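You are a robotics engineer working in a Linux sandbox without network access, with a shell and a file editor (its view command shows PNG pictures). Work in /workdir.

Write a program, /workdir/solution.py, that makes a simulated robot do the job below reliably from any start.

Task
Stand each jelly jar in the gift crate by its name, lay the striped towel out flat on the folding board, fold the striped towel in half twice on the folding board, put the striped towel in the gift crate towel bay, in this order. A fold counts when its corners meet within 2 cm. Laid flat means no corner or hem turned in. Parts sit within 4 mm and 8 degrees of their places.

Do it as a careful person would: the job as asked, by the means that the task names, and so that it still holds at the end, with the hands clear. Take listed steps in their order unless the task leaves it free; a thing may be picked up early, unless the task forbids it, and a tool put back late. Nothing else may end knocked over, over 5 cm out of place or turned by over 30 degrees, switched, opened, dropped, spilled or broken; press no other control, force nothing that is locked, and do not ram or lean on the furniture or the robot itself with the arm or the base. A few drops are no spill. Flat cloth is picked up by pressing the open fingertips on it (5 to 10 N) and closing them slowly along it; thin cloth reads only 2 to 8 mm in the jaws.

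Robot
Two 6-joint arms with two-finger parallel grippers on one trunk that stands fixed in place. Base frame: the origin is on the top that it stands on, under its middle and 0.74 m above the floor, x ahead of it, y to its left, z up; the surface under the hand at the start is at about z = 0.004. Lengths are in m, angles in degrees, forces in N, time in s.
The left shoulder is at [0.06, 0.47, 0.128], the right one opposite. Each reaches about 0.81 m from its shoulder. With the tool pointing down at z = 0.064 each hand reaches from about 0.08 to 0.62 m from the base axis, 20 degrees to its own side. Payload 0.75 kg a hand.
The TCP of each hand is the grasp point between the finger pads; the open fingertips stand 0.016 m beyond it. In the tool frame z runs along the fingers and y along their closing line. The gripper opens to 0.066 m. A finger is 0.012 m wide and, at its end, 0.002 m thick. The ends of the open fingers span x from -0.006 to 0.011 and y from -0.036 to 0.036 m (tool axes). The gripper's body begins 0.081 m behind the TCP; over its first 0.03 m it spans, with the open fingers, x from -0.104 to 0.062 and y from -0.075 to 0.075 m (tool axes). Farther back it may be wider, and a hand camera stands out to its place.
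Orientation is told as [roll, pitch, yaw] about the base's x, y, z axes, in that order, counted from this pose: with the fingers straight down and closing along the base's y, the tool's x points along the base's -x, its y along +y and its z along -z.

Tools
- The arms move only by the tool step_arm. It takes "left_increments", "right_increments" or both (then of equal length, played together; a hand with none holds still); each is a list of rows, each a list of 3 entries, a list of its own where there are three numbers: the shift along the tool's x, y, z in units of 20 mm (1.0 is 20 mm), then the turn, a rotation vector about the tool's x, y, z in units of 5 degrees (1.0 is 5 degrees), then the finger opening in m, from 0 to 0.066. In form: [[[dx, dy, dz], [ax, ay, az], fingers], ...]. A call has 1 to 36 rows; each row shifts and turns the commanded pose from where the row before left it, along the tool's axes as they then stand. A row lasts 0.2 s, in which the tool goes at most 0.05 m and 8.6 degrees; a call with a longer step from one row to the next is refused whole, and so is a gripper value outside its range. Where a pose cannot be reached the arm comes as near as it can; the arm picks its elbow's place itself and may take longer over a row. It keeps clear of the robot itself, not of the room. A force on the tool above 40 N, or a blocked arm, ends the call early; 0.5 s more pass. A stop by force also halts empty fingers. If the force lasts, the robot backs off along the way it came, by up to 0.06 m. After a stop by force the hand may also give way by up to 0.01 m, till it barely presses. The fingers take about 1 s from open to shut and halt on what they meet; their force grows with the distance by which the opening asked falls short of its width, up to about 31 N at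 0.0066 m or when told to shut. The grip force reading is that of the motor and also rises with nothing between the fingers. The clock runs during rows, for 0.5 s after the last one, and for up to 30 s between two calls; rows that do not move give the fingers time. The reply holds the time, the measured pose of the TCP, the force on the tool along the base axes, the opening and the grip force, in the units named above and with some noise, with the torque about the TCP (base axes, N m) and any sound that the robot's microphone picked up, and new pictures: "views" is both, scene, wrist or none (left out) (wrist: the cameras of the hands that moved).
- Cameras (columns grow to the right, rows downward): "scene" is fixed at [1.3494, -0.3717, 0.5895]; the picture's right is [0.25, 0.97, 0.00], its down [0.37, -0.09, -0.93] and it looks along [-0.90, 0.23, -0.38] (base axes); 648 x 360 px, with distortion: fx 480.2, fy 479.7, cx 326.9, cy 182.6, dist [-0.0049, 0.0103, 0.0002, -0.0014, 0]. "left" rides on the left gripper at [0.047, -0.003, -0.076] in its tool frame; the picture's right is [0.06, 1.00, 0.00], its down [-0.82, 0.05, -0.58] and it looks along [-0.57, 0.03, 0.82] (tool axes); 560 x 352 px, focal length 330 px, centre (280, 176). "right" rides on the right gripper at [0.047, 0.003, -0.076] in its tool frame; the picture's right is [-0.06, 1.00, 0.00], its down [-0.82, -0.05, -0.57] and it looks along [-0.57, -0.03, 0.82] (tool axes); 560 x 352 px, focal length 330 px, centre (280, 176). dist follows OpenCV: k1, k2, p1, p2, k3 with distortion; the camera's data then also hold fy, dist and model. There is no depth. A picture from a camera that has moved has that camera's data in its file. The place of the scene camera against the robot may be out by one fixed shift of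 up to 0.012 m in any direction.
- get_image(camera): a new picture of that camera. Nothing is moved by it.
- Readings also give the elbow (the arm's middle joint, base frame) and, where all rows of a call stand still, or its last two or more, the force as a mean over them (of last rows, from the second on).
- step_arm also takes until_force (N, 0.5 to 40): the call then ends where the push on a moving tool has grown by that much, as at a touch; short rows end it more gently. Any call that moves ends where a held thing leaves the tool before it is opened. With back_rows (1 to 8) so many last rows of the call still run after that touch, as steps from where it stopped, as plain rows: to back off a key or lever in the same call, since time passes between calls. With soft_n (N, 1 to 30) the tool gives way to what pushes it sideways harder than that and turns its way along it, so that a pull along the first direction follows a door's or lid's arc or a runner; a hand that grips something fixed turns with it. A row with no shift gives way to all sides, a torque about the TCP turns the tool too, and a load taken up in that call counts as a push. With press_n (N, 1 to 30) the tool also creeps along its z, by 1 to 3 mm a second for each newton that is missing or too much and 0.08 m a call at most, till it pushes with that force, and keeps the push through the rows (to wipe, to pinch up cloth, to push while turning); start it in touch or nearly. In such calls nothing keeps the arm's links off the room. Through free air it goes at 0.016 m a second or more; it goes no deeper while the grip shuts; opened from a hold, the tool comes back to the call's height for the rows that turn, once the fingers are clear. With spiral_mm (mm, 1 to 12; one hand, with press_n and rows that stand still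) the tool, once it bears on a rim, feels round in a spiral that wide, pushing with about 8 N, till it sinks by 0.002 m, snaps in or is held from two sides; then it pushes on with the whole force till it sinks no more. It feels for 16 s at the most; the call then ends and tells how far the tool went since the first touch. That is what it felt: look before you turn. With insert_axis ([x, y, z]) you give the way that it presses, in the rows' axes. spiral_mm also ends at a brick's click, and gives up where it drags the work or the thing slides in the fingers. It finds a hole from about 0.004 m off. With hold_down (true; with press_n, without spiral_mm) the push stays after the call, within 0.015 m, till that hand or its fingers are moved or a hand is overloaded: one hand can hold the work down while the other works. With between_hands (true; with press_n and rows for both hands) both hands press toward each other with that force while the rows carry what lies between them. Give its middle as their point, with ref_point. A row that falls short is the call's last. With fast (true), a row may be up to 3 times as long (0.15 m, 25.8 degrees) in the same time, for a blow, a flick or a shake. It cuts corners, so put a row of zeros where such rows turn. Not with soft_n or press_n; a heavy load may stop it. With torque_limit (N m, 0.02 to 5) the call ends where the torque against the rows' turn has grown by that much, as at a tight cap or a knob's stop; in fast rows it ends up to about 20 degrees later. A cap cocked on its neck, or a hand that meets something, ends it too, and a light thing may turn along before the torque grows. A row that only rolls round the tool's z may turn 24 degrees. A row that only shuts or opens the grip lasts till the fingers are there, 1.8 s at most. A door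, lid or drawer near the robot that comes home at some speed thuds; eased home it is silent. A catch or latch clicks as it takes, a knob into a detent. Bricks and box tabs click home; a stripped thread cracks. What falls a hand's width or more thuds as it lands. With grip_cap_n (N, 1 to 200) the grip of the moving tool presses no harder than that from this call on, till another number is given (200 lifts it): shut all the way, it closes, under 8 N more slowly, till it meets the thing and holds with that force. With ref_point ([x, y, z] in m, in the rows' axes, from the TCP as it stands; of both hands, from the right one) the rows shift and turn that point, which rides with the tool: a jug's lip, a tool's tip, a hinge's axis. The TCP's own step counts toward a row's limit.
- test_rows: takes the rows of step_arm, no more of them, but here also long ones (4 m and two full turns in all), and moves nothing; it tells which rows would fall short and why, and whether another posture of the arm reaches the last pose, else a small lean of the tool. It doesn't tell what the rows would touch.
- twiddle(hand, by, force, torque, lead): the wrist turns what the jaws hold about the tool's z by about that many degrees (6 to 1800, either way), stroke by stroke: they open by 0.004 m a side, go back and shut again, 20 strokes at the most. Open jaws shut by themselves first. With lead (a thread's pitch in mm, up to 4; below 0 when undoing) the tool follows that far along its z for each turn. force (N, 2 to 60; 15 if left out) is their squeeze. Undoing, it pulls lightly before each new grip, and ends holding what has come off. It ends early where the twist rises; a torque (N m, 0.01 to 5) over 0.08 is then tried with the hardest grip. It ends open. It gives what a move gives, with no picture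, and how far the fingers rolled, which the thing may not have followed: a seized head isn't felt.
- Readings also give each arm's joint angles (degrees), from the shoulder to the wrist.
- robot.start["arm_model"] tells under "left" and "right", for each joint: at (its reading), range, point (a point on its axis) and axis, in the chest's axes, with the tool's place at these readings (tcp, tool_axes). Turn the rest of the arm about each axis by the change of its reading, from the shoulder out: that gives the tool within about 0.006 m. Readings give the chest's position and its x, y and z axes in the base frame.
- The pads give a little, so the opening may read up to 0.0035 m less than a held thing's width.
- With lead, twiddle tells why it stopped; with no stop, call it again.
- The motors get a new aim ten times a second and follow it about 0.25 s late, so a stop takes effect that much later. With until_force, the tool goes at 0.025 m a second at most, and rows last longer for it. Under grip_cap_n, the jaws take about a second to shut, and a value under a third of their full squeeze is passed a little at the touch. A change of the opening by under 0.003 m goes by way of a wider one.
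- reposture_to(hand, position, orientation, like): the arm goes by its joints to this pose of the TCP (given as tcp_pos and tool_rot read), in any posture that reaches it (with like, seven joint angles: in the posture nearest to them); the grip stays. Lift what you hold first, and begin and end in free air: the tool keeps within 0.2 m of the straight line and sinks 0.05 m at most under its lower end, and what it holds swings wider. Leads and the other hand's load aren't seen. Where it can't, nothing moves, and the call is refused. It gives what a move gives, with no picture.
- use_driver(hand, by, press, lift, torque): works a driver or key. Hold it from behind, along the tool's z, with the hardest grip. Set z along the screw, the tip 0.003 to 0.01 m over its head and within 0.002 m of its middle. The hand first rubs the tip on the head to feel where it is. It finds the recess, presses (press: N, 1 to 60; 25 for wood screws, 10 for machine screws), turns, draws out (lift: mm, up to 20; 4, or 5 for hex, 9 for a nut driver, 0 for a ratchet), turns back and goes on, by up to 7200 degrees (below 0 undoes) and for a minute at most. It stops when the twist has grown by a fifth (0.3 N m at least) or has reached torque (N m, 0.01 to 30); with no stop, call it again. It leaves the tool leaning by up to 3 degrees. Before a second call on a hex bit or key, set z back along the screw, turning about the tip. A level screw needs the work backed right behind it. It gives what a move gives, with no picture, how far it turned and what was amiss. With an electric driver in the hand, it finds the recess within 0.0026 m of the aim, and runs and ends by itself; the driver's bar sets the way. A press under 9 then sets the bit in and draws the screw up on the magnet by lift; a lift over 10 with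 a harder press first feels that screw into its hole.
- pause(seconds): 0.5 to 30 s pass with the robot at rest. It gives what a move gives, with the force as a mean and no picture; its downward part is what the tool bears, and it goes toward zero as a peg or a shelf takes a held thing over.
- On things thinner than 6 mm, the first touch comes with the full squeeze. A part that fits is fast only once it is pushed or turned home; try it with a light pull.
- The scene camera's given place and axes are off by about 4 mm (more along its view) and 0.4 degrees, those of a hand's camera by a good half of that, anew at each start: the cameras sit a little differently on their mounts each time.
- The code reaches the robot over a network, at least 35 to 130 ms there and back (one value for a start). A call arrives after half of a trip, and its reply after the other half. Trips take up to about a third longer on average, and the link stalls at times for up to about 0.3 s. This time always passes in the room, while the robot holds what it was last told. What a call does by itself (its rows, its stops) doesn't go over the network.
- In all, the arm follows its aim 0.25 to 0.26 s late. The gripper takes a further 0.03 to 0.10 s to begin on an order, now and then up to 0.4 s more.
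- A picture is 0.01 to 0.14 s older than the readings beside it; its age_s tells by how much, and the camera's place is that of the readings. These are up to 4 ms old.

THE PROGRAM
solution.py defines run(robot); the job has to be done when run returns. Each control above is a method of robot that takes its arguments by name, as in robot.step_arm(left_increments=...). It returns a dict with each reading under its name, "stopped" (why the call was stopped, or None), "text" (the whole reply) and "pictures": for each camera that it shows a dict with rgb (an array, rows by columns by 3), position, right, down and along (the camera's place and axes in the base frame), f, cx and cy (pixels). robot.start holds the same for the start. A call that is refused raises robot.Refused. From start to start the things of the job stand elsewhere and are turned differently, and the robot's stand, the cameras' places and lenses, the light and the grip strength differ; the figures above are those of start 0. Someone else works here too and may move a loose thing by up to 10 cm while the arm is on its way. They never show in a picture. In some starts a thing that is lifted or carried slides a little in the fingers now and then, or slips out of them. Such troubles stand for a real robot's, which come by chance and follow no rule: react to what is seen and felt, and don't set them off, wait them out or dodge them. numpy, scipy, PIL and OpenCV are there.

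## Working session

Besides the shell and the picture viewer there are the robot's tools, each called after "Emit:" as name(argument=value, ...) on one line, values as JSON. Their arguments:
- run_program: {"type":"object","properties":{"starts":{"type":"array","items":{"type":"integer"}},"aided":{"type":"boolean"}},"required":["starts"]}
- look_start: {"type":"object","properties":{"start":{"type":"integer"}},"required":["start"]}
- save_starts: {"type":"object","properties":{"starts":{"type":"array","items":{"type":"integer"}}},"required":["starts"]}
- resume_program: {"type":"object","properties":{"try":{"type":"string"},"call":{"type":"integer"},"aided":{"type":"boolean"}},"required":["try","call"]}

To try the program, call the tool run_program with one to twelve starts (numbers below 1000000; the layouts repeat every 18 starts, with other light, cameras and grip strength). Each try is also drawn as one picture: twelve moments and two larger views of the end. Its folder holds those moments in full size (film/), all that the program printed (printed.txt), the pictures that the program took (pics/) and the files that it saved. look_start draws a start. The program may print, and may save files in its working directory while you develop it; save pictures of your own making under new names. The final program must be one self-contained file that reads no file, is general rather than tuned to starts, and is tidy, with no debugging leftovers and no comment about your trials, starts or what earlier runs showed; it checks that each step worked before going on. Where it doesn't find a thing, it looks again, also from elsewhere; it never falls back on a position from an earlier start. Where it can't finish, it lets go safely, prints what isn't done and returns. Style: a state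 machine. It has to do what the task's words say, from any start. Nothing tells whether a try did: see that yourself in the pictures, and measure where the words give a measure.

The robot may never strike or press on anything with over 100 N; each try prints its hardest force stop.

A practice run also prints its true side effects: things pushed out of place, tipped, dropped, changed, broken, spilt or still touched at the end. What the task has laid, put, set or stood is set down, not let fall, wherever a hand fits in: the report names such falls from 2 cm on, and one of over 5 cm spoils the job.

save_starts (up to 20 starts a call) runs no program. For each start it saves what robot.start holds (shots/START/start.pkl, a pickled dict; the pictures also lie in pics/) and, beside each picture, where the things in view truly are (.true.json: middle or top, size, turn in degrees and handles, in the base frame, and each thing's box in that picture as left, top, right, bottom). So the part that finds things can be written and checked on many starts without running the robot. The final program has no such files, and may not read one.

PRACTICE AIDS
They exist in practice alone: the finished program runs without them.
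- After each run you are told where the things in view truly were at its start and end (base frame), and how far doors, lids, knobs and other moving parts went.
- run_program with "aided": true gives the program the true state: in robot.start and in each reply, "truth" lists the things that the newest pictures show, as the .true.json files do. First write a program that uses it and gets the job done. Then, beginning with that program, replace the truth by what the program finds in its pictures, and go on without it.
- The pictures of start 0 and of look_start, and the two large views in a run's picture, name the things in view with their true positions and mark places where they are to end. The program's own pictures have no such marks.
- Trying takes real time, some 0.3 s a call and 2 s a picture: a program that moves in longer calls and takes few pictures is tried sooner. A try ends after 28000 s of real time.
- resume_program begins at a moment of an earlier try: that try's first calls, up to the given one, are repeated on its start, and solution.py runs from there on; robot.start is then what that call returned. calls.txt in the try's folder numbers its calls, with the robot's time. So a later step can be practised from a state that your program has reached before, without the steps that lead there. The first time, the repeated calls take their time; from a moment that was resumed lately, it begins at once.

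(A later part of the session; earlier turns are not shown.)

```bash
cd /workdir/dev; ls -la . parts; wc -l parts/*; cat parts/00_head.py parts/10_geometry.py
```

```text
.:
total 220
drwxr-xr-x 4 agent agent  4096 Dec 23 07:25 .
drwxr-xr-x 8 agent agent  4096 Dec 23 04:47 ..
drwxr-xr-x 2 agent agent  4096 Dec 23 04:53 __pycache__
-rw-r--r-- 1 agent agent   608 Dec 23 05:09 build.py
-rw-r--r-- 1 agent agent  3367 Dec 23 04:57 cal0.py
-rw-r--r-- 1 agent agent  1571 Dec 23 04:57 cal1.py
-rw-r--r-- 1 agent agent  1444 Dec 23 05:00 cal2.py
-rw-r--r-- 1 agent agent  1081 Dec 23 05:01 cal3.py
-rw-r--r-- 1 agent agent  1079 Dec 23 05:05 col0.py
-rw-r--r-- 1 agent agent  1686 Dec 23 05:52 common.py
-rw-r--r-- 1 agent agent 63574 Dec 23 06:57 core.py
-rw-r--r-- 1 agent agent  3381 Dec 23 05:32 debug.py
-rw-r--r-- 1 agent agent  2431 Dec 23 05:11 e1.py
-rw-r--r-- 1 agent agent   186 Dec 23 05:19 e2.py
-rw-r--r-- 1 agent agent   466 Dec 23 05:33 e3.py
-rw-r--r-- 1 agent agent  1159 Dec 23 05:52 e4.py
-rw-r--r-- 1 agent agent  2754 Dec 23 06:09 e5.py
-rw-r--r-- 1 agent agent  5194 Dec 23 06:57 e6.py
-rw-r--r-- 1 agent agent  1847 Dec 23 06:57 fake.py
-rw-r--r-- 1 agent agent   926 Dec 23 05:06 fr0.py
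-rw-r--r-- 1 agent agent   683 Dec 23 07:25 gs.py
-rw-r--r-- 1 agent agent  1190 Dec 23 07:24 hv.py
-rw-r--r-- 1 agent agent   932 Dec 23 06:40 j0.py
-rw-r--r-- 1 agent agent  1109 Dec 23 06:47 j1.py
-rw-r--r-- 1 agent agent   828 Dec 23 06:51 j2.py
-rw-r--r-- 1 agent agent  1809 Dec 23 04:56 kin0.py
-rw-r--r-- 1 agent agent  3273 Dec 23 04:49 lib0.py
-rw-r--r-- 1 agent agent  1284 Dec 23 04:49 mont.py
-rw-r--r-- 1 agent agent   945 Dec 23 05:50 ov.py
drwxr-xr-x 2 agent agent  4096 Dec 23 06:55 parts
-rw-r--r-- 1 agent agent  1459 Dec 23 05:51 ps.py
-rw-r--r-- 1 agent agent  1142 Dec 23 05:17 show.py
-rw-r--r-- 1 agent agent   801 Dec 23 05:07 t0.py
-rw-r--r-- 1 agent agent  1321 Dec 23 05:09 t1.py
-rw-r--r-- 1 agent agent  3092 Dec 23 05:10 t2.py
-rw-r--r-- 1 agent agent  1676 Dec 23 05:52 t3.py
-rw-r--r-- 1 agent agent  2797 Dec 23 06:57 t4.py
-rw-r--r-- 1 agent agent   771 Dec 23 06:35 t5.py
-rw-r--r-- 1 agent agent   822 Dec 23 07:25 zv.py

parts:
total 92
drwxr-xr-x 2 agent agent  4096 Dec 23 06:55 .
drwxr-xr-x 4 agent agent  4096 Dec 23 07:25 ..
-rw-r--r-- 1 agent agent   823 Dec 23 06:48 00_head.py
-rw-r--r-- 1 agent agent  6020 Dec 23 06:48 10_geometry.py
-rw-r--r-- 1 agent agent 12337 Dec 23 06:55 20_arm.py
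-rw-r--r-- 1 agent agent  4984 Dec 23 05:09 30_board.py
-rw-r--r-- 1 agent agent  6575 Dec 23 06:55 33_crate.py
-rw-r--r-- 1 agent agent  8694 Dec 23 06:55 36_jars.py
-rw-r--r-- 1 agent agent  7037 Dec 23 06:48 40_outline.py
-rw-r--r-- 1 agent agent  6930 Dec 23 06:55 50_cloth.py
-rw-r--r-- 1 agent agent 10158 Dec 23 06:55 60_spread.py
   23 parts/00_head.py
  161 parts/10_geometry.py
  242 parts/20_arm.py
   94 parts/30_board.py
  120 parts/33_crate.py
  153 parts/36_jars.py
  121 parts/40_outline.py
  128 parts/50_cloth.py
  183 parts/60_spread.py
 1225 total
"""Pack the gift crate: stand the jars by their names, spread the towel, fold it twice, put it in the bay.

Lengths are in m and angles in degrees, in the base frame. A hand's pose is the true place of the
middle of its fingertips with the tool's axes; the readings are corrected by joint offsets that are
measured on the folding board at the start.
"""
from collections import namedtuple

import cv2
import numpy as np
from scipy import ndimage
from scipy.optimize import least_squares, linear_sum_assignment
from scipy.spatial.transform import Rotation

OPEN, SHUT = 0.066, 0.0
FINGERTIP = 0.016                       # beyond the TCP
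BOARD_HALF = np.array([0.158, 0.203])
BOARD_TOP = 0.004
UP = np.array([0.0, 0.0, 1.0])


class Trouble(Exception):
    """A step did not work; the message says what was seen or felt."""
# ---------------------------------------------------------------- geometry

FINGERS_DOWN = np.diag([-1.0, 1.0, -1.0])
Pose = namedtuple("Pose", "at axes")


def turn(axis, degrees):
    """Rotation matrix about base axis 0, 1 or 2."""
    c, s = np.cos(np.radians(degrees)), np.sin(np.radians(degrees))
    i, j = (axis + 1) % 3, (axis + 2) % 3
    matrix = np.eye(3)
    matrix[i, i], matrix[i, j], matrix[j, i], matrix[j, j] = c, -s, s, c
    return matrix


def spin(degrees):
    """Rotation matrix of a rotation vector."""
    return Rotation.from_rotvec(degrees, degrees=True).as_matrix()


def spin_between(first, second):
    """Rotation vector that takes the first axes to the second, told in the first."""
    return Rotation.from_matrix(first.T @ second).as_rotvec(degrees=True)


def tool_axes(yaw, lean=0.0, way=None):
    """Fingers down with the camera looking toward `yaw`, then leaned to point toward `way` (or `yaw`)."""
    x, y = lean * toward(yaw if way is None else way)
    return spin([y, -x, 0]) @ turn(2, yaw) @ FINGERS_DOWN


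def yaw_and_lean(axes):
    """The yaw of tool axes, and their lean as a vector over the table."""
    lean = unit(axes[:2, 2]) * np.degrees(np.arccos(np.clip(-axes[2, 2], -1, 1)))
    return heading(-(spin([-lean[1], lean[0], 0]) @ axes)[:, 0]), lean


def heading(vector):
    return np.degrees(np.arctan2(vector[1], vector[0]))


def toward(degrees):
    return np.array([np.cos(np.radians(degrees)), np.sin(np.radians(degrees))])


def wrap(degrees, period=360.0):
    return (degrees + period / 2) % period - period / 2


def length(vector):
    return np.linalg.norm(vector, axis=-1)


def unit(vector):
    return vector / np.maximum(length(vector), 1e-12)[..., None]


def at_height(points, z):
    points = np.asarray(points, float)[..., :2]
    return np.concatenate([points, np.full(points.shape[:-1] + (1,), z)], axis=-1)


class Frame(namedtuple("Frame", "centre yaw")):
    """Place and turn of a thing on the table."""

    def place(self, local):
        return self.centre + np.asarray(local, float) @ turn(2, self.yaw)[:2, :2].T

    def local(self, points):
        return (np.asarray(points, float)[..., :2] - self.centre) @ turn(2, self.yaw)[:2, :2]

    def corners(self, half):
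        return self.place(np.array([[-1, -1], [1, -1], [1, 1], [-1, 1]]) * half)


class Grid:
    """A raster over the table: rows run along x, columns along y."""

    def __init__(self, centre, half, cell):
        count = np.round(np.broadcast_to(half, 2) / cell).astype(int)
        self.origin, self.cell, self.shape = np.asarray(centre[:2]) - count * cell, cell, tuple(2 * count + 1)

    def points(self):
        return self.place(np.moveaxis(np.indices(self.shape), 0, -1))

    def place(self, index):
        return self.origin + np.asarray(index) * self.cell

    def index(self, points):
        return (np.asarray(points)[..., :2] - self.origin) / self.cell

    def read(self, raster, points):
        index = np.moveaxis(self.index(points), -1, 0)
        return ndimage.map_coordinates(raster.astype(np.float32), index, order=1)


class View:
    """A picture with the camera that took it. `axes` holds right, down and along as columns."""

    def __init__(self, picture):
        self.rgb = np.asarray(picture["rgb"], np.uint8)
        self.at = np.array(picture["position"], float)
        axes = np.array([picture["right"], picture["down"], picture["along"]], float).T
        self.axes = Rotation.from_matrix(axes).as_matrix()
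        self.focal = np.array([picture["f"], picture.get("fy", picture["f"])], float)
        self.middle = np.array([picture["cx"], picture["cy"]], float) - 0.5
        self.distortion = np.array(picture.get("dist", np.zeros(5)), float)

    def project(self, points):
        """Pixels (column, row) of points; far outside the picture for points behind the camera."""
        seen = (np.asarray(points) - self.at) @ self.axes
        depth = np.maximum(seen[..., 2], 1e-6)
        x, y = np.clip(seen[..., 0] / depth, -2, 2), np.clip(seen[..., 1] / depth, -2, 2)
        k1, k2, p1, p2, k3 = self.distortion
        r2 = np.minimum(x * x + y * y, 1.0)
        radial = 1 + r2 * (k1 + r2 * (k2 + r2 * k3))
        bent = np.stack([x * radial + 2 * p1 * x * y + p2 * (r2 + 2 * x * x),
                         y * radial + p1 * (r2 + 2 * y * y) + 2 * p2 * x * y], axis=-1)
        return np.where(seen[..., 2:] > 0.005, bent * self.focal + self.middle, -1e4)

    def sights(self, pixels):
        """Directions of pixels in the camera's own axes."""
        flat = (np.asarray(pixels, float) - self.middle) / self.focal
        if self.distortion.any() and flat.size:
            flat = cv2.undistortPoints(flat.reshape(-1, 1, 2), np.eye(3), self.distortion).reshape(flat.shape)
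        return at_height(flat, 1.0)

    def on_level(self, pixels, z):
        rays = self.sights(pixels) @ self.axes.T
        return (self.at + rays * (z - self.at[2]) / np.minimum(rays[..., 2:], -1e-6))[..., :2]

    def colours(self, pixels):
        """Colours at a two-dimensional array of pixels; black outside the picture."""
        return cv2.remap(self.rgb.astype(np.float32), pixels.astype(np.float32), None, cv2.INTER_LINEAR)

    def from_above(self, grid, z):
        return self.colours(self.project(at_height(grid.points(), z)))


def disc(radius):
    return np.uint8(length(np.moveaxis(np.indices((2 * radius + 1,) * 2), 0, -1) - radius) <= radius + 0.3)


def hsv(rgb):
    """Hue in degrees, saturation and brightness from 0 to 1."""
    return np.moveaxis(cv2.cvtColor(np.float32(rgb) / 255, cv2.COLOR_RGB2HSV), -1, 0)


def is_board(rgb):
    hue, saturation, brightness = hsv(rgb)
    return (hue > 10) & (hue < 32) & (saturation > 0.3) & (brightness > 0.2)


def is_table(rgb):
    hue, saturation, brightness = hsv(rgb)
    return (hue > 38) & (hue < 70) & (saturation > 0.14) & (brightness > 0.35)


def is_wood(rgb):
    hue, saturation, _ = hsv(rgb)
    return (hue > 5) & (hue < 60) & (saturation > 0.1)
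```

```bash
cd /workdir/dev; cat parts/20_arm.py parts/30_board.py
```

```text
# ---------------------------------------------------------------- arms

Goal = namedtuple("Goal", "at axes opening", defaults=(None, None, None))    # None: stays as it is


class Arm:
    """Kinematics, calibration and state of one arm."""

    UPPER_ARM = np.array([0.06, 0.0, 0.30])
    FOREARM = 0.30
    HAND = 0.1997 + FINGERTIP
    WRIST_TO_TOOL = turn(1, 90)
    CAMERA_AT = np.array([0.047, 0.0, -0.076 - FINGERTIP])
    CAMERA_PITCH = 35.0

    def __init__(self, name, start):
        model = start["arm_model"][name]
        self.name = name
        self.side = 1.0 if name == "left" else -1.0
        self.senses = np.array([-self.side, 1, 1, -self.side, 1, -self.side])
        self.shoulder = np.add(start["chest position"], model["point"][1])
        self.limits = np.delete(model["range"], 2, axis=0)
        self.errors = np.zeros(12)      # joint offsets, then the camera's turn and shift on its mount
        self.opening = OPEN
        self.take_readings(start)
        self.aim = self.reading         # the commanded pose, in the readings' terms
        self.goal = self.pose           # where the last move was to end, in true terms

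    def take_readings(self, reply):
        axes = Rotation.from_euler("xyz", reply[self.name + "_tool_rot"], degrees=True).as_matrix() @ FINGERS_DOWN
        self.reading = Pose(np.array(reply[self.name + "_tcp_pos"]) + FINGERTIP * axes[:, 2], axes)
        self.joints = np.delete(reply[self.name + "_joint angles"], 2)
        self.width = reply[self.name + "_grip_width"]
        self.force = np.array(reply[self.name + "_ft_force"])

    def forward(self, joints):
        q = joints * self.senses
        upper = turn(2, q[0]) @ turn(1, q[1])
        lower = upper @ turn(1, q[2] - 90)
        hand = lower @ turn(0, q[3]) @ turn(1, q[4]) @ turn(0, q[5])
        at = self.shoulder + upper @ self.UPPER_ARM + self.FOREARM * lower[:, 0] + self.HAND * hand[:, 0]
        return Pose(at, hand @ self.WRIST_TO_TOOL)

    def inverse(self, pose):
        """Joint angles for a pose, with the arm stretched toward it where it is out of reach."""
        wrist = pose.at - self.HAND * pose.axes[:, 2] - self.shoulder
        span, upper = length(wrist), length(self.UPPER_ARM)
        rise = np.degrees(np.arcsin(wrist[2] / span))
        at_shoulder, at_wrist = (np.degrees(np.arccos(np.clip((a * a + span * span - b * b) / (2 * a * span), -1, 1)))
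                                 for a, b in ((upper, self.FOREARM), (self.FOREARM, upper)))
        shoulder = heading(self.UPPER_ARM[::2]) - rise - at_shoulder
        slope = at_wrist - rise
        hand = (turn(2, heading(wrist)) @ turn(1, slope)).T @ pose.axes @ self.WRIST_TO_TOOL.T
        wrist_joints = np.degrees([np.arctan2(hand[1, 0], -hand[2, 0]), np.arccos(np.clip(hand[0, 0], -1, 1)),
                                   np.arctan2(hand[0, 1], hand[0, 2])])
        return np.array([heading(wrist), shoulder, slope + 90 - shoulder, *wrist_joints]) * self.senses

    def offset_by(self, pose, joints, offsets):
        """The pose, carried along with the hand as the joints turn by the offsets."""
        before, after = self.forward(joints), self.forward(joints + offsets)
        change = after.axes @ before.axes.T
        return Pose(after.at + change @ (pose.at - before.at), change @ pose.axes)

    @property
    def pose(self):
        return self.offset_by(self.reading, self.joints, self.errors[:6])

    def as_read(self, pose):
        return self.offset_by(pose, self.inverse(pose), -self.errors[:6])

    def camera(self, told, joints, errors):
        """True pose of the hand camera from the one that came with its picture."""
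        at, axes = self.offset_by(told, joints, errors[:6])
        return Pose(at + axes @ errors[9:], axes @ spin(errors[6:9]))

    def reaches(self, pose):
        """Whether the arm gets there with room to spare, short of a stretched elbow or a straight wrist."""
        joints = self.inverse(pose) - self.errors[:6]
        inside = (joints > self.limits[:, 0] + 4) & (joints < self.limits[:, 1] - 4)
        return inside.all() and joints[2] > 32 and joints[4] > 15 and abs(joints[3]) < 100

    def upright(self, at, yaw, least=0.0):
        """The pose at this place and yaw that leans no farther away from the shoulder than it has to."""
        for lean in np.arange(least, 81, 2.0):
            pose = Pose(np.array(at, float), tool_axes(yaw, lean, self.bearing(at)))
            if self.reaches(pose):
                return pose
        raise Trouble(f"the {self.name} hand does not reach {np.round(at, 2)}")

    def level(self, at, yaw, most):
        """The most upright pose at this place and yaw that has both fingertips equally high, or None."""
        for lean in sorted(np.arange(-most, most + 1, 2.0), key=abs):
            pose = Pose(np.array(at, float), tool_axes(yaw, lean))
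            if self.reaches(pose):
                return pose
        return None

    def roll(self, at, yaw):
        """About how far the wrist is turned from its middle at this place and yaw."""
        return wrap(yaw - self.bearing(at))

    def bearing(self, point):
        return heading(np.asarray(point)[:2] - self.shoulder[:2])

    def viewpoint(self, target, yaw, lean, distance):
        """The pose in which the camera looks at the target from that distance."""
        sight = tool_axes(yaw, lean + self.CAMERA_PITCH)[:, 2]
        axes = tool_axes(yaw, lean)
        return Pose(target - distance * sight - axes @ self.CAMERA_AT, axes)

    def by_least_turn(self, yaws):
        now = self.roll(self.goal.at, yaw_and_lean(self.goal.axes)[0])
        return sorted(yaws, key=lambda yaw: abs(self.roll(self.goal.at, yaw) - now))

    def vantage(self, target, distance, yaws, least_lean=-35):
        """A viewpoint in reach that looks as steeply down as it can, from one of these yaws."""
        for reach in distance * np.array([1.0, 0.9, 0.8, 0.7, 0.6]):
            for lean in range(least_lean, least_lean + 35 if reach > 0.75 * distance else 40, 5):
                for yaw in yaws:
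                    pose = self.viewpoint(target, yaw, lean, reach)
                    if self.reaches(pose) and self.is_clear(pose):
                        return pose
        raise Trouble(f"the {self.name} camera finds no view of {np.round(target, 2)}")

    def is_clear(self, pose):
        """Whether the hand keeps away from the table, its own shoulder and the pole in the middle."""
        hand = pose.at - np.outer([0.0, 0.1, 0.2], pose.axes[:, 2])
        return (pose.at[2] > 0.1 and length(hand[:, :2] - self.shoulder[:2]).min() > 0.13
                and length(hand[:, :2]).min() > 0.15)

    def between(self, start, end, share):
        """A pose on the straight way between two others, which does not turn the wrist through its stop."""
        (yaw, lean), (end_yaw, end_lean) = yaw_and_lean(start.axes), yaw_and_lean(end.axes)
        yaw += share * (self.roll(end.at, end_yaw) - self.roll(start.at, yaw)
                        + wrap(self.bearing(end.at) - self.bearing(start.at)))
        lean = lean + share * (end_lean - lean)
        return Pose(start.at + share * (end.at - start.at), tool_axes(yaw, length(lean), heading(lean)))

    def rows_to(self, goal, count):
        """`count` rows of step_arm along the straight way to the goal."""
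        start, opening = self.goal, self.opening
        left_over = self.as_read(start)
        lag = self.aim.at - left_over.at, spin_between(left_over.axes, self.aim.axes)
        rows = []
        for share in np.arange(1, count + 1) / count:
            at, axes = self.as_read(self.between(start, goal, share))
            aim = Pose(at + (1 - share) * lag[0], axes @ spin((1 - share) * lag[1]))
            shift = aim.at - self.aim.at - FINGERTIP * (aim.axes[:, 2] - self.aim.axes[:, 2])
            self.opening = opening + share * (goal.opening - opening)
            rows.append([(shift @ self.aim.axes / 0.02).tolist(), (spin_between(self.aim.axes, aim.axes) / 5).tolist(),
                         float(np.clip(self.opening, SHUT, OPEN))])
            self.aim = aim
        self.goal = Pose(goal.at, goal.axes)
        return rows

    def complete(self, goal):
        goal = Goal(*goal)
        return Goal(self.goal.at if goal.at is None else np.array(goal.at, float),
                    self.goal.axes if goal.axes is None else goal.axes,
                    self.opening if goal.opening is None else goal.opening)

    def rows_needed(self, goal, speed):
        """Rows that keep a move within the speed and within what a row may do."""
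        poses = [self.aim] + [self.as_read(self.between(self.goal, goal, share)) for share in np.arange(7) / 6]
        angles, ways = np.array([(length(spin_between(a.axes, b.axes)), length(a.at - b.at))
                                 for a, b in zip(poses, poses[1:])]).T
        angle = angles[0] + 6 * angles[1:].max()
        way = ways[0] + 6 * ways[1:].max() + FINGERTIP * np.radians(angle)
        return int(np.ceil(max(way / min(0.2 * speed, 0.045), angle / 7.8, 1e-3)))


class Rig:
    """Both arms and the cameras, in true terms."""

    MOST_ROWS = 36

    def __init__(self, robot):
        self.robot = robot
        self.left, self.right = Arm("left", robot.start), Arm("right", robot.start)
        self.arms = (self.left, self.right)
        self.scene_errors = np.zeros(6)     # the scene camera's turn and shift

    def other(self, arm):
        return self.right if arm is self.left else self.left

    def move(self, paths, speed=0.2, least_rows=1, rest=0, **options):
        """Take each arm through its goals, in step with the other. Returns why it was stopped, or None."""
        rows = {arm: [] for arm in paths}
        for leg in zip(*paths.values()):
            goals = {arm: arm.complete(goal) for arm, goal in zip(paths, leg)}
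            count = max(least_rows, *(arm.rows_needed(goal, speed) for arm, goal in goals.items()))
            for arm, goal in goals.items():
                rows[arm] += arm.rows_to(goal, count)
        for arm in paths:
            rows[arm] += [[[0, 0, 0], [0, 0, 0], rows[arm][-1][2]]] * rest
        for first in range(0, max(map(len, rows.values())), self.MOST_ROWS):
            call = {arm.name + "_increments": rows[arm][first:first + self.MOST_ROWS] for arm in paths}
            reply = self.robot.step_arm(**call, views="none", **options)
            for arm in self.arms:
                arm.take_readings(reply)
            if reply["stopped"] or "press_n" in options:
                for arm in paths:
                    arm.aim, arm.goal = arm.reading, arm.pose
            if reply["stopped"]:
                return reply["stopped"]
        return None

    def go(self, arm, *goals, **options):
        return self.move({arm: goals}, **options)

    def travel(self, arm, pose, opening=None):
        """Take a free hand to a pose and let it come to rest."""
        self.go(arm, Goal(*pose, opening), speed=0.25, rest=1)

    def park(self, *arms):
        self.move({arm: [Goal([0.3, arm.side * 0.4, 0.25], tool_axes(-arm.side * 30), OPEN)] for arm in arms}, 0.25)

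    def settle(self, arms, within=0.0015, tries=3):
        """Make up for sag and friction until the readings agree with the last goals."""
        for _ in range(tries):
            off = [arm for arm in arms if length(arm.pose.at - arm.goal.at) > within
                   or length(spin_between(arm.pose.axes, arm.goal.axes)) > 600 * within]
            if not off:
                return
            for arm in off:
                arm.aim = arm.reading
            self.move({arm: [Goal()] for arm in off})

    def look(self, arm=None):
        """A new picture from an arm's camera, or from the scene camera."""
        name = arm.name if arm else "scene"
        view = View(self.robot.get_image(camera=name)["pictures"][name])
        view.arm, view.told = arm, Pose(view.at, view.axes)
        view.joints = arm.joints if arm else None
        view.at, view.axes = self.camera(view, arm.errors if arm else self.scene_errors)
        return view

    @staticmethod
    def camera(view, errors):
        if view.arm:
            return view.arm.camera(view.told, view.joints, errors)
        return Pose(view.told.at + errors[3:], view.told.axes @ spin(errors[:3]))
# ---------------------------------------------------------------- the board, and calibration on it

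def find_board(view):
    """Rough place of the board: the brown rectangle with table around it. None if it is not seen."""
    grid = Grid((0.25, 0.0), (0.45, 0.8), 0.005)
    above = view.from_above(grid, BOARD_TOP)
    brown = is_board(above).astype(np.float32)
    patch = Grid((0, 0), 0.3, grid.cell).points()
    best = (0.45, None)
    for yaw in range(-45, 46, 3):
        beyond = (abs(Frame(np.zeros(2), yaw).local(patch)) - BOARD_HALF).max(axis=-1)
        inside, rim = beyond < 0, (beyond > 0) & (beyond < 0.03)
        score = cv2.filter2D(brown, -1, np.float32(inside / inside.sum() - 0.5 * rim / rim.sum()),
                             borderType=cv2.BORDER_CONSTANT)
        if score.max() > best[0]:
            best = (score.max(), Frame(grid.place(np.unravel_index(score.argmax(), score.shape)), yaw))
    return best[1]


def board_edge_points(view, board, search):
    """Where brown turns to yellow within `search` pixels of the board's edges.

    Gives the sight of each such point, the edge that it belongs to and that edge's height: an edge
    that faces the camera shows its foot.
    """
    corners = board.corners(BOARD_HALF)
    steps = np.arange(-search - 5, search + 5.1, 0.5)
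    pixels, edges, heights = [np.zeros((0, 2))], [], []
    for edge in range(4):
        start, end = corners[edge], corners[(edge + 1) % 4]
        along = unit(end - start)
        outward = np.array([along[1], -along[0]])
        beyond = (view.at[:2] - start) @ outward
        if view.arm and beyond > 0.55 * view.at[2]:
            continue        # seen this flatly, the edge may be hidden by what stands beside the board
        z = 0.0 if beyond > 0 else BOARD_TOP
        line = start + np.linspace(0.03, 0.97, 40)[:, None] * (end - start)
        here, ahead, outside = (view.project(at_height(line + 0.001 * d, z)) for d in (0, along, outward))
        across = unit(ahead - here)[:, ::-1] * [1, -1]
        across *= np.sign((across * (outside - here)).sum(axis=1))[:, None]
        tracks = here[:, None] + steps[:, None] * across[:, None]
        colours = np.mean([view.colours(tracks + k * unit(ahead - here)[:, None]) for k in (-1, 0, 1)], axis=0)
        brown, yellow = (ndimage.minimum_filter1d(test(colours), 4, axis=1) for test in (is_board, is_table))
        greenness = colours[..., 1] / (colours[..., 0] + 1)
        for i, crossing in enumerate(brown[:, :-16] & yellow[:, 16:]):
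            found = np.flatnonzero(crossing)
            if len(found) == 0 or np.ptp(found) > 16:
                continue
            first = int(np.median(found))
            ramp = greenness[i, first:first + 17]
            share = np.clip((ramp - ramp[:3].mean()) / max(ramp[-3:].mean() - ramp[:3].mean(), 1e-3), 0, 1)
            pixels.append([here[i] + (steps[first] + 0.5 * ((1 - share).sum() - 0.5)) * across[i]])
            edges.append(edge)
            heights.append(z)
    return view.sights(np.concatenate(pixels)), np.array(edges, int), np.array(heights)


def calibrate(rig, views, board):
    """Fit the arms' and cameras' errors and the board's place to the board's edges in the views.

    Returns the board and, for each view, the number of edge points that agree with the fit.
    """
    arm_spread = [1.5, 0.7, 0.7, 3.0, 2.0, 3.0] + [0.25] * 3 + [0.002] * 3
    spread = np.array(2 * arm_spread + [0.5] * 3 + [0.008] * 3 + [0.03, 0.03, 3.0])
    part = {rig.left: slice(0, 12), rig.right: slice(12, 24), None: slice(24, 30)}

    def board_of(x):
        return Frame(board.centre + x[30:32], board.yaw + x[32])

    def misses(x, view, points):
        sights, edges, heights = points
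        at, axes = rig.camera(view, x[part[view.arm]])
        corners = board_of(x).corners(BOARD_HALF)
        start, end = (np.column_stack([corners[k % 4], heights]) - at for k in (edges, edges + 1))
        normal = np.cross(start, end) @ axes
        return view.focal[0] * (normal * sights).sum(axis=1) / length(normal[:, :2])

    x = np.zeros(33)
    for search, tolerance in ((60, 6.0), (20, 2.0), (6, 1.0)):
        found = [board_edge_points(view, board_of(x), search if view.arm else min(search, 15)) for view in views]

        def residuals(scaled):
            pixels = np.concatenate([misses(scaled * spread, *pair) for pair in zip(views, found)]) / tolerance
            return np.concatenate([0.35 * np.sign(pixels) * np.sqrt(np.log1p(pixels ** 2)), scaled])

        x = least_squares(residuals, x / spread, max_nfev=12).x * spread
        for view in views:
            view.at, view.axes = rig.camera(view, x[part[view.arm]])
    for arm in rig.arms:
        goal = arm.as_read(arm.goal)
        arm.errors = x[part[arm]]
        arm.goal = arm.offset_by(goal, arm.inverse(goal), arm.errors[:6])
    rig.scene_errors = x[part[None]]
    return board_of(x), [int((abs(misses(x, *pair)) < 2).sum()) for pair in zip(views, found)]
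```

```bash
cd /workdir/dev; cat parts/33_crate.py parts/36_jars.py
```

```text
# ---------------------------------------------------------------- seeing the jars and the crate

JAR_HEIGHT, JAR_RADIUS, LID_RADIUS = 0.064, 0.022, 0.0205       # the lid's coloured disc
CRATE_HALF = np.array([0.13, 0.148])
CRATE_FLOOR, HOLE_PLATE, HOLE_RADIUS = 0.006, 0.037, 0.0235
HOLES = np.array([[x, 0.1145] for x in (-0.093, -0.031, 0.031, 0.093)])        # in the crate's frame
LABELS = HOLES - [0, 0.0415]
BAY = np.array([0.0, -0.048])
HUES = {"cherry": (355, 17), "peach": (36, 10), "grape": (290, 45), "mint": (110, 35)}      # middle and spread

Circle = namedtuple("Circle", "at radius support")


def around(raster, radius):
    """The mean of a raster over a disc round each cell."""
    kernel = disc(round(radius)).astype(np.float32)
    return cv2.filter2D(np.float32(raster), -1, kernel / kernel.sum())


def shifted(raster, cells):
    """The raster as read so many (rows, columns) farther on."""
    return cv2.warpAffine(np.float32(raster), np.array([[1, 0, -cells[1]], [0, 1, -cells[0]]], float), raster.shape[1::-1])


def on_ring(raster, radius):
    """Twelve readings of a raster on a ring round each cell."""
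    return np.array([shifted(raster, radius * toward(angle)) for angle in range(0, 360, 30)])


def tint(rgb, flavour):
    """How strongly each cell has this flavour's colour, from 0 to 1."""
    hue, saturation, brightness = hsv(rgb)
    middle, spread = HUES[flavour]
    return saturation * (abs(wrap(hue - middle)) < spread) * (brightness > 0.15)


def lid_score(above, flavour, cell):
    """Near 1 at the middle of a disc that is evenly of this flavour's colour and has white lettering on it."""
    plain = cv2.morphologyEx(above, cv2.MORPH_OPEN, disc(round(0.004 / cell)))
    inside, outside = on_ring(plain, 0.015 / cell), on_ring(plain, 0.026 / cell)
    own = np.median(inside, axis=0)
    uneven = np.sort(length(inside - own), axis=0)[-2]
    contrast = np.sort(length(outside - own), axis=0)[3]
    lettering = around((above - plain)[..., 2], 0.012 / cell) / np.maximum(255 - own[..., 2], 1)
    return (np.clip(tint(own, flavour) / 0.15 - 2.6, 0, 1) * np.minimum(lettering / 0.07, 1)
            * contrast / (contrast + 2 * uneven + 5))


def hole_score(above, cell):
    """Near 1 at the middle of a dark disc that has light wood all round it."""
    brightness = around(above.mean(axis=-1), 0.002 / cell) + 1
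    wood = np.sort(on_ring(brightness * is_wood(above), 0.028 / cell), axis=0)[3]
    inside = np.sort(on_ring(brightness, 0.018 / cell), axis=0)[-4:].mean(axis=0)
    return np.clip(1 - inside / (wood + 1), 0, 1) * (wood > 70)


def fit_circle(view, centre, radius, level):
    """The level circle near this one at which `level` of the colours rises most steeply outward."""
    ways = toward(np.arange(0, 360, 4)).T
    circle = np.array([*centre[:2], radius])
    for search in (0.006, 0.003, 0.0015):
        radii = circle[2] + np.arange(-search, search, 0.0001)
        pixels = view.project(at_height(circle[:2] + ways[:, None] * radii[:, None], centre[2]))
        slopes = ndimage.gaussian_filter1d(level(view.colours(pixels)), 3, axis=1, order=1, mode="nearest")
        edge = ways @ circle[:2] + radii[slopes.argmax(axis=1)]
        fit = least_squares(lambda x: np.append(ways @ x[:2] + x[2] - edge, x[2] - radius), circle, loss="cauchy",
                            f_scale=search / 8, x_scale=0.001)
        circle = fit.x
    pixel = length(view.at - centre) / view.focal[0]
    return Circle(np.array([*circle[:2], centre[2]]), circle[2], np.mean(abs(fit.fun) < 0.0003 + 0.5 * pixel))


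def find_lid(view, flavour, near, within):
    """This flavour's lid within some distance of a point, at that point's height. None if it is not seen."""
    grid = Grid(near, within + 0.03, 0.002)
    above = view.from_above(grid, near[2])
    score = lid_score(above, flavour, grid.cell)
    steep = unit(view.at - at_height(grid.points(), near[2]))[..., 2] > 0.55
    score *= steep & (length(grid.points() - near[:2]) < within)
    if score.max() < 0.4:
        return None
    centre = at_height(grid.place(np.unravel_index(score.argmax(), score.shape)), near[2])
    colours = above[length(grid.points() - centre[:2]) < 0.016]
    own = np.median(colours[colours[:, 2] <= np.median(colours[:, 2])], axis=0)
    lid = fit_circle(view, centre, LID_RADIUS, lambda rgb: np.log(40 + length(rgb - own)))
    return lid if lid.support > 0.45 and abs(lid.radius / LID_RADIUS - 1) < 0.2 else None


def find_hole(view, near):
    """The crate's hole within a centimetre or two of this place. None if it is not seen."""
    grid = Grid(near, 0.05, 0.001)
    score = hole_score(view.from_above(grid, HOLE_PLATE), grid.cell) * (length(grid.points() - near[:2]) < 0.02)
    centre = at_height(grid.place(np.unravel_index(score.argmax(), score.shape)), HOLE_PLATE)
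    hole = fit_circle(view, centre, HOLE_RADIUS, lambda rgb: np.log(20 + rgb.mean(axis=-1)))
    return hole if hole.support > 0.45 and abs(hole.radius / HOLE_RADIUS - 1) < 0.15 and score.max() > 0.1 else None


def find_crate(view, near, within):
    """The crate by its row of holes, empty or not, and their labels. Gives how well they fit, and its frame."""
    grid = Grid(near, within + 0.13, 0.0025)
    plate, lids = view.from_above(grid, HOLE_PLATE), view.from_above(grid, CRATE_FLOOR + JAR_HEIGHT)
    slots = np.max([hole_score(plate, grid.cell)] + [lid_score(lids, flavour, grid.cell) for flavour in HUES], axis=0)
    labels = around(np.any([tint(plate, flavour) > 0.35 for flavour in HUES if flavour != "peach"], axis=0), 3)
    best = (0.0, None)
    for yaw in range(0, 360, 2):
        offsets = Frame(np.zeros(2), yaw).place(np.array([HOLES, LABELS]) - HOLES.mean(axis=0)) / grid.cell
        holes = np.mean([np.sqrt(shifted(slots, offset)) for offset in offsets[0]], axis=0)
        total = holes * (1 + sum(shifted(labels, offset) for offset in offsets[1])) / 3
        if total.max() > best[0]:
            middle = grid.place(np.unravel_index(total.argmax(), total.shape))
            best = (total.max(), Frame(Frame(middle, yaw).place(-HOLES.mean(axis=0)), wrap(yaw)))
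    return best


def read_labels(view, crate):
    """The number of each flavour's hole, by the colours of the labels."""
    patch = Grid((0, 0), (0.005, 0.013), 0.001).points()
    colours = [view.colours(view.project(at_height(crate.place(label + patch), HOLE_PLATE))) for label in LABELS]
    fits = [[tint(colour, flavour).mean() for colour in colours] for flavour in HUES]
    return dict(zip(HUES, linear_sum_assignment(fits, maximize=True)[1]))
# ---------------------------------------------------------------- standing the jars in the crate

class Jars:
    """Takes each jar by its lid and stands it in the hole with its name."""

    GRIP_DEPTH = 0.020          # of the fingertips under the top of the lid
    CARRY_HEIGHT = 0.082        # of a jar's foot, clear of the other jars
    OPENING = 0.062
    # Outlines of the open fingers and of the gripper's body, from the fingertips in tool axes.
    FINGERS = np.array([[x, y, -0.01] for x in (-0.008, 0.012) for y in (-0.04, -0.03, 0.03, 0.04)])
    BODY = np.array([[x, y, z] for x in np.linspace(-0.104, 0.062, 9) for y in np.linspace(-0.075, 0.075, 7)
                     for z in (-0.097, -0.127)])

    def __init__(self, rig, board):
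        self.rig, self.board = rig, board
        self.crate, self.holes = None, {}       # the crate's frame; flavour -> number of its hole
        self.places = {}                        # flavour -> top of the lid, as last seen
        self.foot = None                        # of the held jar, from the fingertips in tool axes

    def clearance(self, arm, pose, flavour):
        """How much room the open hand has in this pose, at its tightest."""
        fingers, body = ((pose.at + points @ pose.axes.T)[:, :2] for points in (self.FINGERS, self.BODY))
        gaps = [length(fingers - at[:2]).min() - JAR_RADIUS for other, at in self.places.items() if other != flavour]
        gaps += [(abs(self.crate.local(fingers)) - CRATE_HALF).max(axis=1).min()]
        return min(*gaps, length(body).min() - 0.022, length(body - arm.shoulder[:2]).min() - 0.06)

    def grasps(self, flavour):
        """The (arm, pose) pairs that can take a jar, best first: upright, with the left hand, with room to spare."""
        at = self.places[flavour] - self.GRIP_DEPTH * UP
        choices = []
        for arm in self.rig.arms:
            for roll in range(-160, 161, 10):
                for lean in (0, 15, -15, 30, -30, 45):
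                    pose = Pose(at, tool_axes(arm.bearing(at) + roll, lean))
                    room = self.clearance(arm, pose, flavour)
                    if room > 0 and arm.reaches(pose) and arm.reaches(Pose(at + 0.085 * UP, pose.axes)):
                        direct = arm is self.rig.left and lean == 0
                        cost = abs(arm.roll(at, yaw_and_lean(pose.axes)[0]) - 45 * arm.side) / 400 + abs(lean) / 60
                        choices.append((cost - 100 * min(room, 0.012) - direct, arm, pose))
        return [choice[1:] for choice in sorted(choices, key=lambda choice: choice[0])]

    def see_lid(self, view, flavour, near, within):
        """The top of a lid, as far from the camera as its size tells. None if it is not seen."""
        lid = find_lid(view, flavour, near, within)
        return lid and view.at + (lid.at - view.at) * LID_RADIUS / lid.radius

    def pick(self, flavour, arm, pose):
        """Close in on the jar under the camera's eye, grip it and lift it. Tells whether it is in the hand."""
        rig, top = self.rig, self.places[flavour]
        for back in (0.075, 0.032):
            goal = Goal(top - self.GRIP_DEPTH * UP - back * pose.axes[:, 2], pose.axes, self.OPENING)
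            rig.travel(arm, goal[:2], self.OPENING) if back > 0.05 else rig.go(arm, goal, speed=0.1)
            rig.settle([arm], 0.002, 1 if back > 0.05 else 2)
            seen = self.see_lid(rig.look(arm), flavour, top, 0.04)
            dbg('LID', flavour, seen, TRUE(rig, flavour))
            if seen is None or length(seen - top) > (0.02 if back > 0.05 else 0.008):
                self.places.pop(flavour)
                return False
            top = self.places[flavour] = seen
        if length((arm.pose.at + back * pose.axes[:, 2] - top)[:2]) > 0.0025:
            rig.go(arm, Goal(top - self.GRIP_DEPTH * UP - back * pose.axes[:, 2]))
            rig.settle([arm], 0.002, 1)
        if not rig.go(arm, Goal(top - self.GRIP_DEPTH * UP), speed=0.04, until_force=14):
            rig.settle([arm], 0.002, 1)
            rig.go(arm, Goal(opening=SHUT), rest=2)
        self.foot = (top - JAR_HEIGHT * UP - arm.pose.at) @ arm.pose.axes
        self.stem = UP @ arm.pose.axes
        if self.holds(arm):
            self.carry(arm, at_height(top, self.CARRY_HEIGHT), speed=0.1)
        if not self.holds(arm):
            self.let_go(arm)
        self.places.pop(flavour)
        return self.holds(arm)

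    @staticmethod
    def holds(arm):
        return arm.opening == SHUT and abs(arm.width - 2 * JAR_RADIUS) < 0.006

    def holding(self, arm, foot, yaw=None):
        """The pose in which the held jar stands upright with its foot at this place."""
        axes = arm.goal.axes if yaw is None else turn(2, yaw - yaw_and_lean(arm.goal.axes)[0]) @ arm.goal.axes
        axes = spin(np.degrees(np.cross(axes @ self.stem, UP))) @ axes
        return Pose(foot - axes @ self.foot, axes)

    def carry(self, arm, foot, yaw=None, **options):
        return self.rig.go(arm, self.holding(arm, foot, yaw), **options)

    def foot_at(self, arm):
        return arm.pose.at + arm.pose.axes @ self.foot

    def look_at_held(self, arm, flavour):
        """Correct the held jar's place in the hand from a new picture. Returns the picture, or None without a jar."""
        view = self.rig.look(arm)
        stem = JAR_HEIGHT * arm.pose.axes @ self.stem
        top = self.see_lid(view, flavour, self.foot_at(arm) + stem, 0.02)
        dbg('HELD', flavour, top is not None and top - stem, self.foot_at(arm), TRUE(self.rig, flavour))
        if top is not None:
            self.foot = (top - stem - arm.pose.at) @ arm.pose.axes
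        return view if self.holds(arm) else None

    def let_go(self, arm):
        self.rig.go(arm, Goal(opening=self.OPENING - 0.004), rest=1)
        self.rig.go(arm, Goal(arm.goal.at - 0.035 * arm.goal.axes[:, 2]),
                    Goal(at_height(arm.goal.at - 0.035 * arm.goal.axes[:, 2], 0.125)), speed=0.12)

    def way_round(self, arm, end):
        """Places for the jar's foot on the way to `end`, in an arc that keeps away from the shoulder."""
        start, middle = self.foot_at(arm)[:2] - arm.shoulder[:2], arm.shoulder[:2]
        angle, reach = wrap(heading(end[:2] - middle) - heading(start)), length(end[:2] - middle)
        return [at_height(middle + (length(start) + share * (reach - length(start))) * toward(heading(start) + share * angle),
                          self.CARRY_HEIGHT) for share in (0.33, 0.67, 1.0)]

    def bring(self, arm, end, yaw):
        """Carry the held jar round to above a place, turning the hand to this yaw on the way."""
        first = arm.roll(arm.goal.at, yaw_and_lean(arm.goal.axes)[0])
        rolls = np.linspace(first, arm.roll(end, yaw), 4)[1:]
        self.rig.go(arm, *(self.holding(arm, foot, arm.bearing(foot) + roll)
                           for foot, roll in zip(self.way_round(arm, end), rolls)), speed=0.2)
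        return self.holds(arm)

    def set_aside(self, flavour, arm):
        """Stand the held jar on the board, where the left hand can take it upright."""
        at = at_height(self.board.place([-0.07, 0.16]), BOARD_TOP)
        if self.bring(arm, at, arm.bearing(at)):
            self.look_at_held(arm, flavour)
            self.carry(arm, at + 0.012 * UP, speed=0.1)
            self.rig.settle([arm], 0.002, 1)
            self.carry(arm, at - 0.003 * UP, speed=0.025, until_force=8)
            self.places[flavour] = at + JAR_HEIGHT * UP
        self.let_go(arm)

    def insert(self, flavour):
        """Stand the jar that the left hand holds in its hole. Tells whether it went down to the floor."""
        rig, arm = self.rig, self.rig.left
        place = HOLES[self.holes[flavour]]
        if not self.bring(arm, self.crate.place(place + [-0.004, -0.068]), self.crate.yaw):
            return False
        rig.settle([arm], 0.003, 1)
        view = self.look_at_held(arm, flavour)
        hole = view and find_hole(view, self.crate.place(place))
        dbg('HOLE', hole, self.crate.place(place))
        if not hole:
            return False
        self.carry(arm, at_height(hole.at, self.CARRY_HEIGHT), speed=0.15)
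        self.carry(arm, hole.at + 0.009 * UP, speed=0.1)
        rig.settle([arm], 0.0007, 3)
        self.look_at_held(arm, flavour)
        self.carry(arm, at_height(hole.at, CRATE_FLOOR - 0.002), speed=0.025, until_force=10)
        dbg('DOWN', self.foot_at(arm))
        if self.foot_at(arm)[2] > CRATE_FLOOR + 0.006:
            rig.go(arm, Goal(), least_rows=4, press_n=10, spiral_mm=5, insert_axis=(-UP @ arm.aim.axes).tolist())
        self.look_at_held(arm, flavour)
        return self.foot_at(arm)[2] < CRATE_FLOOR + 0.006
```

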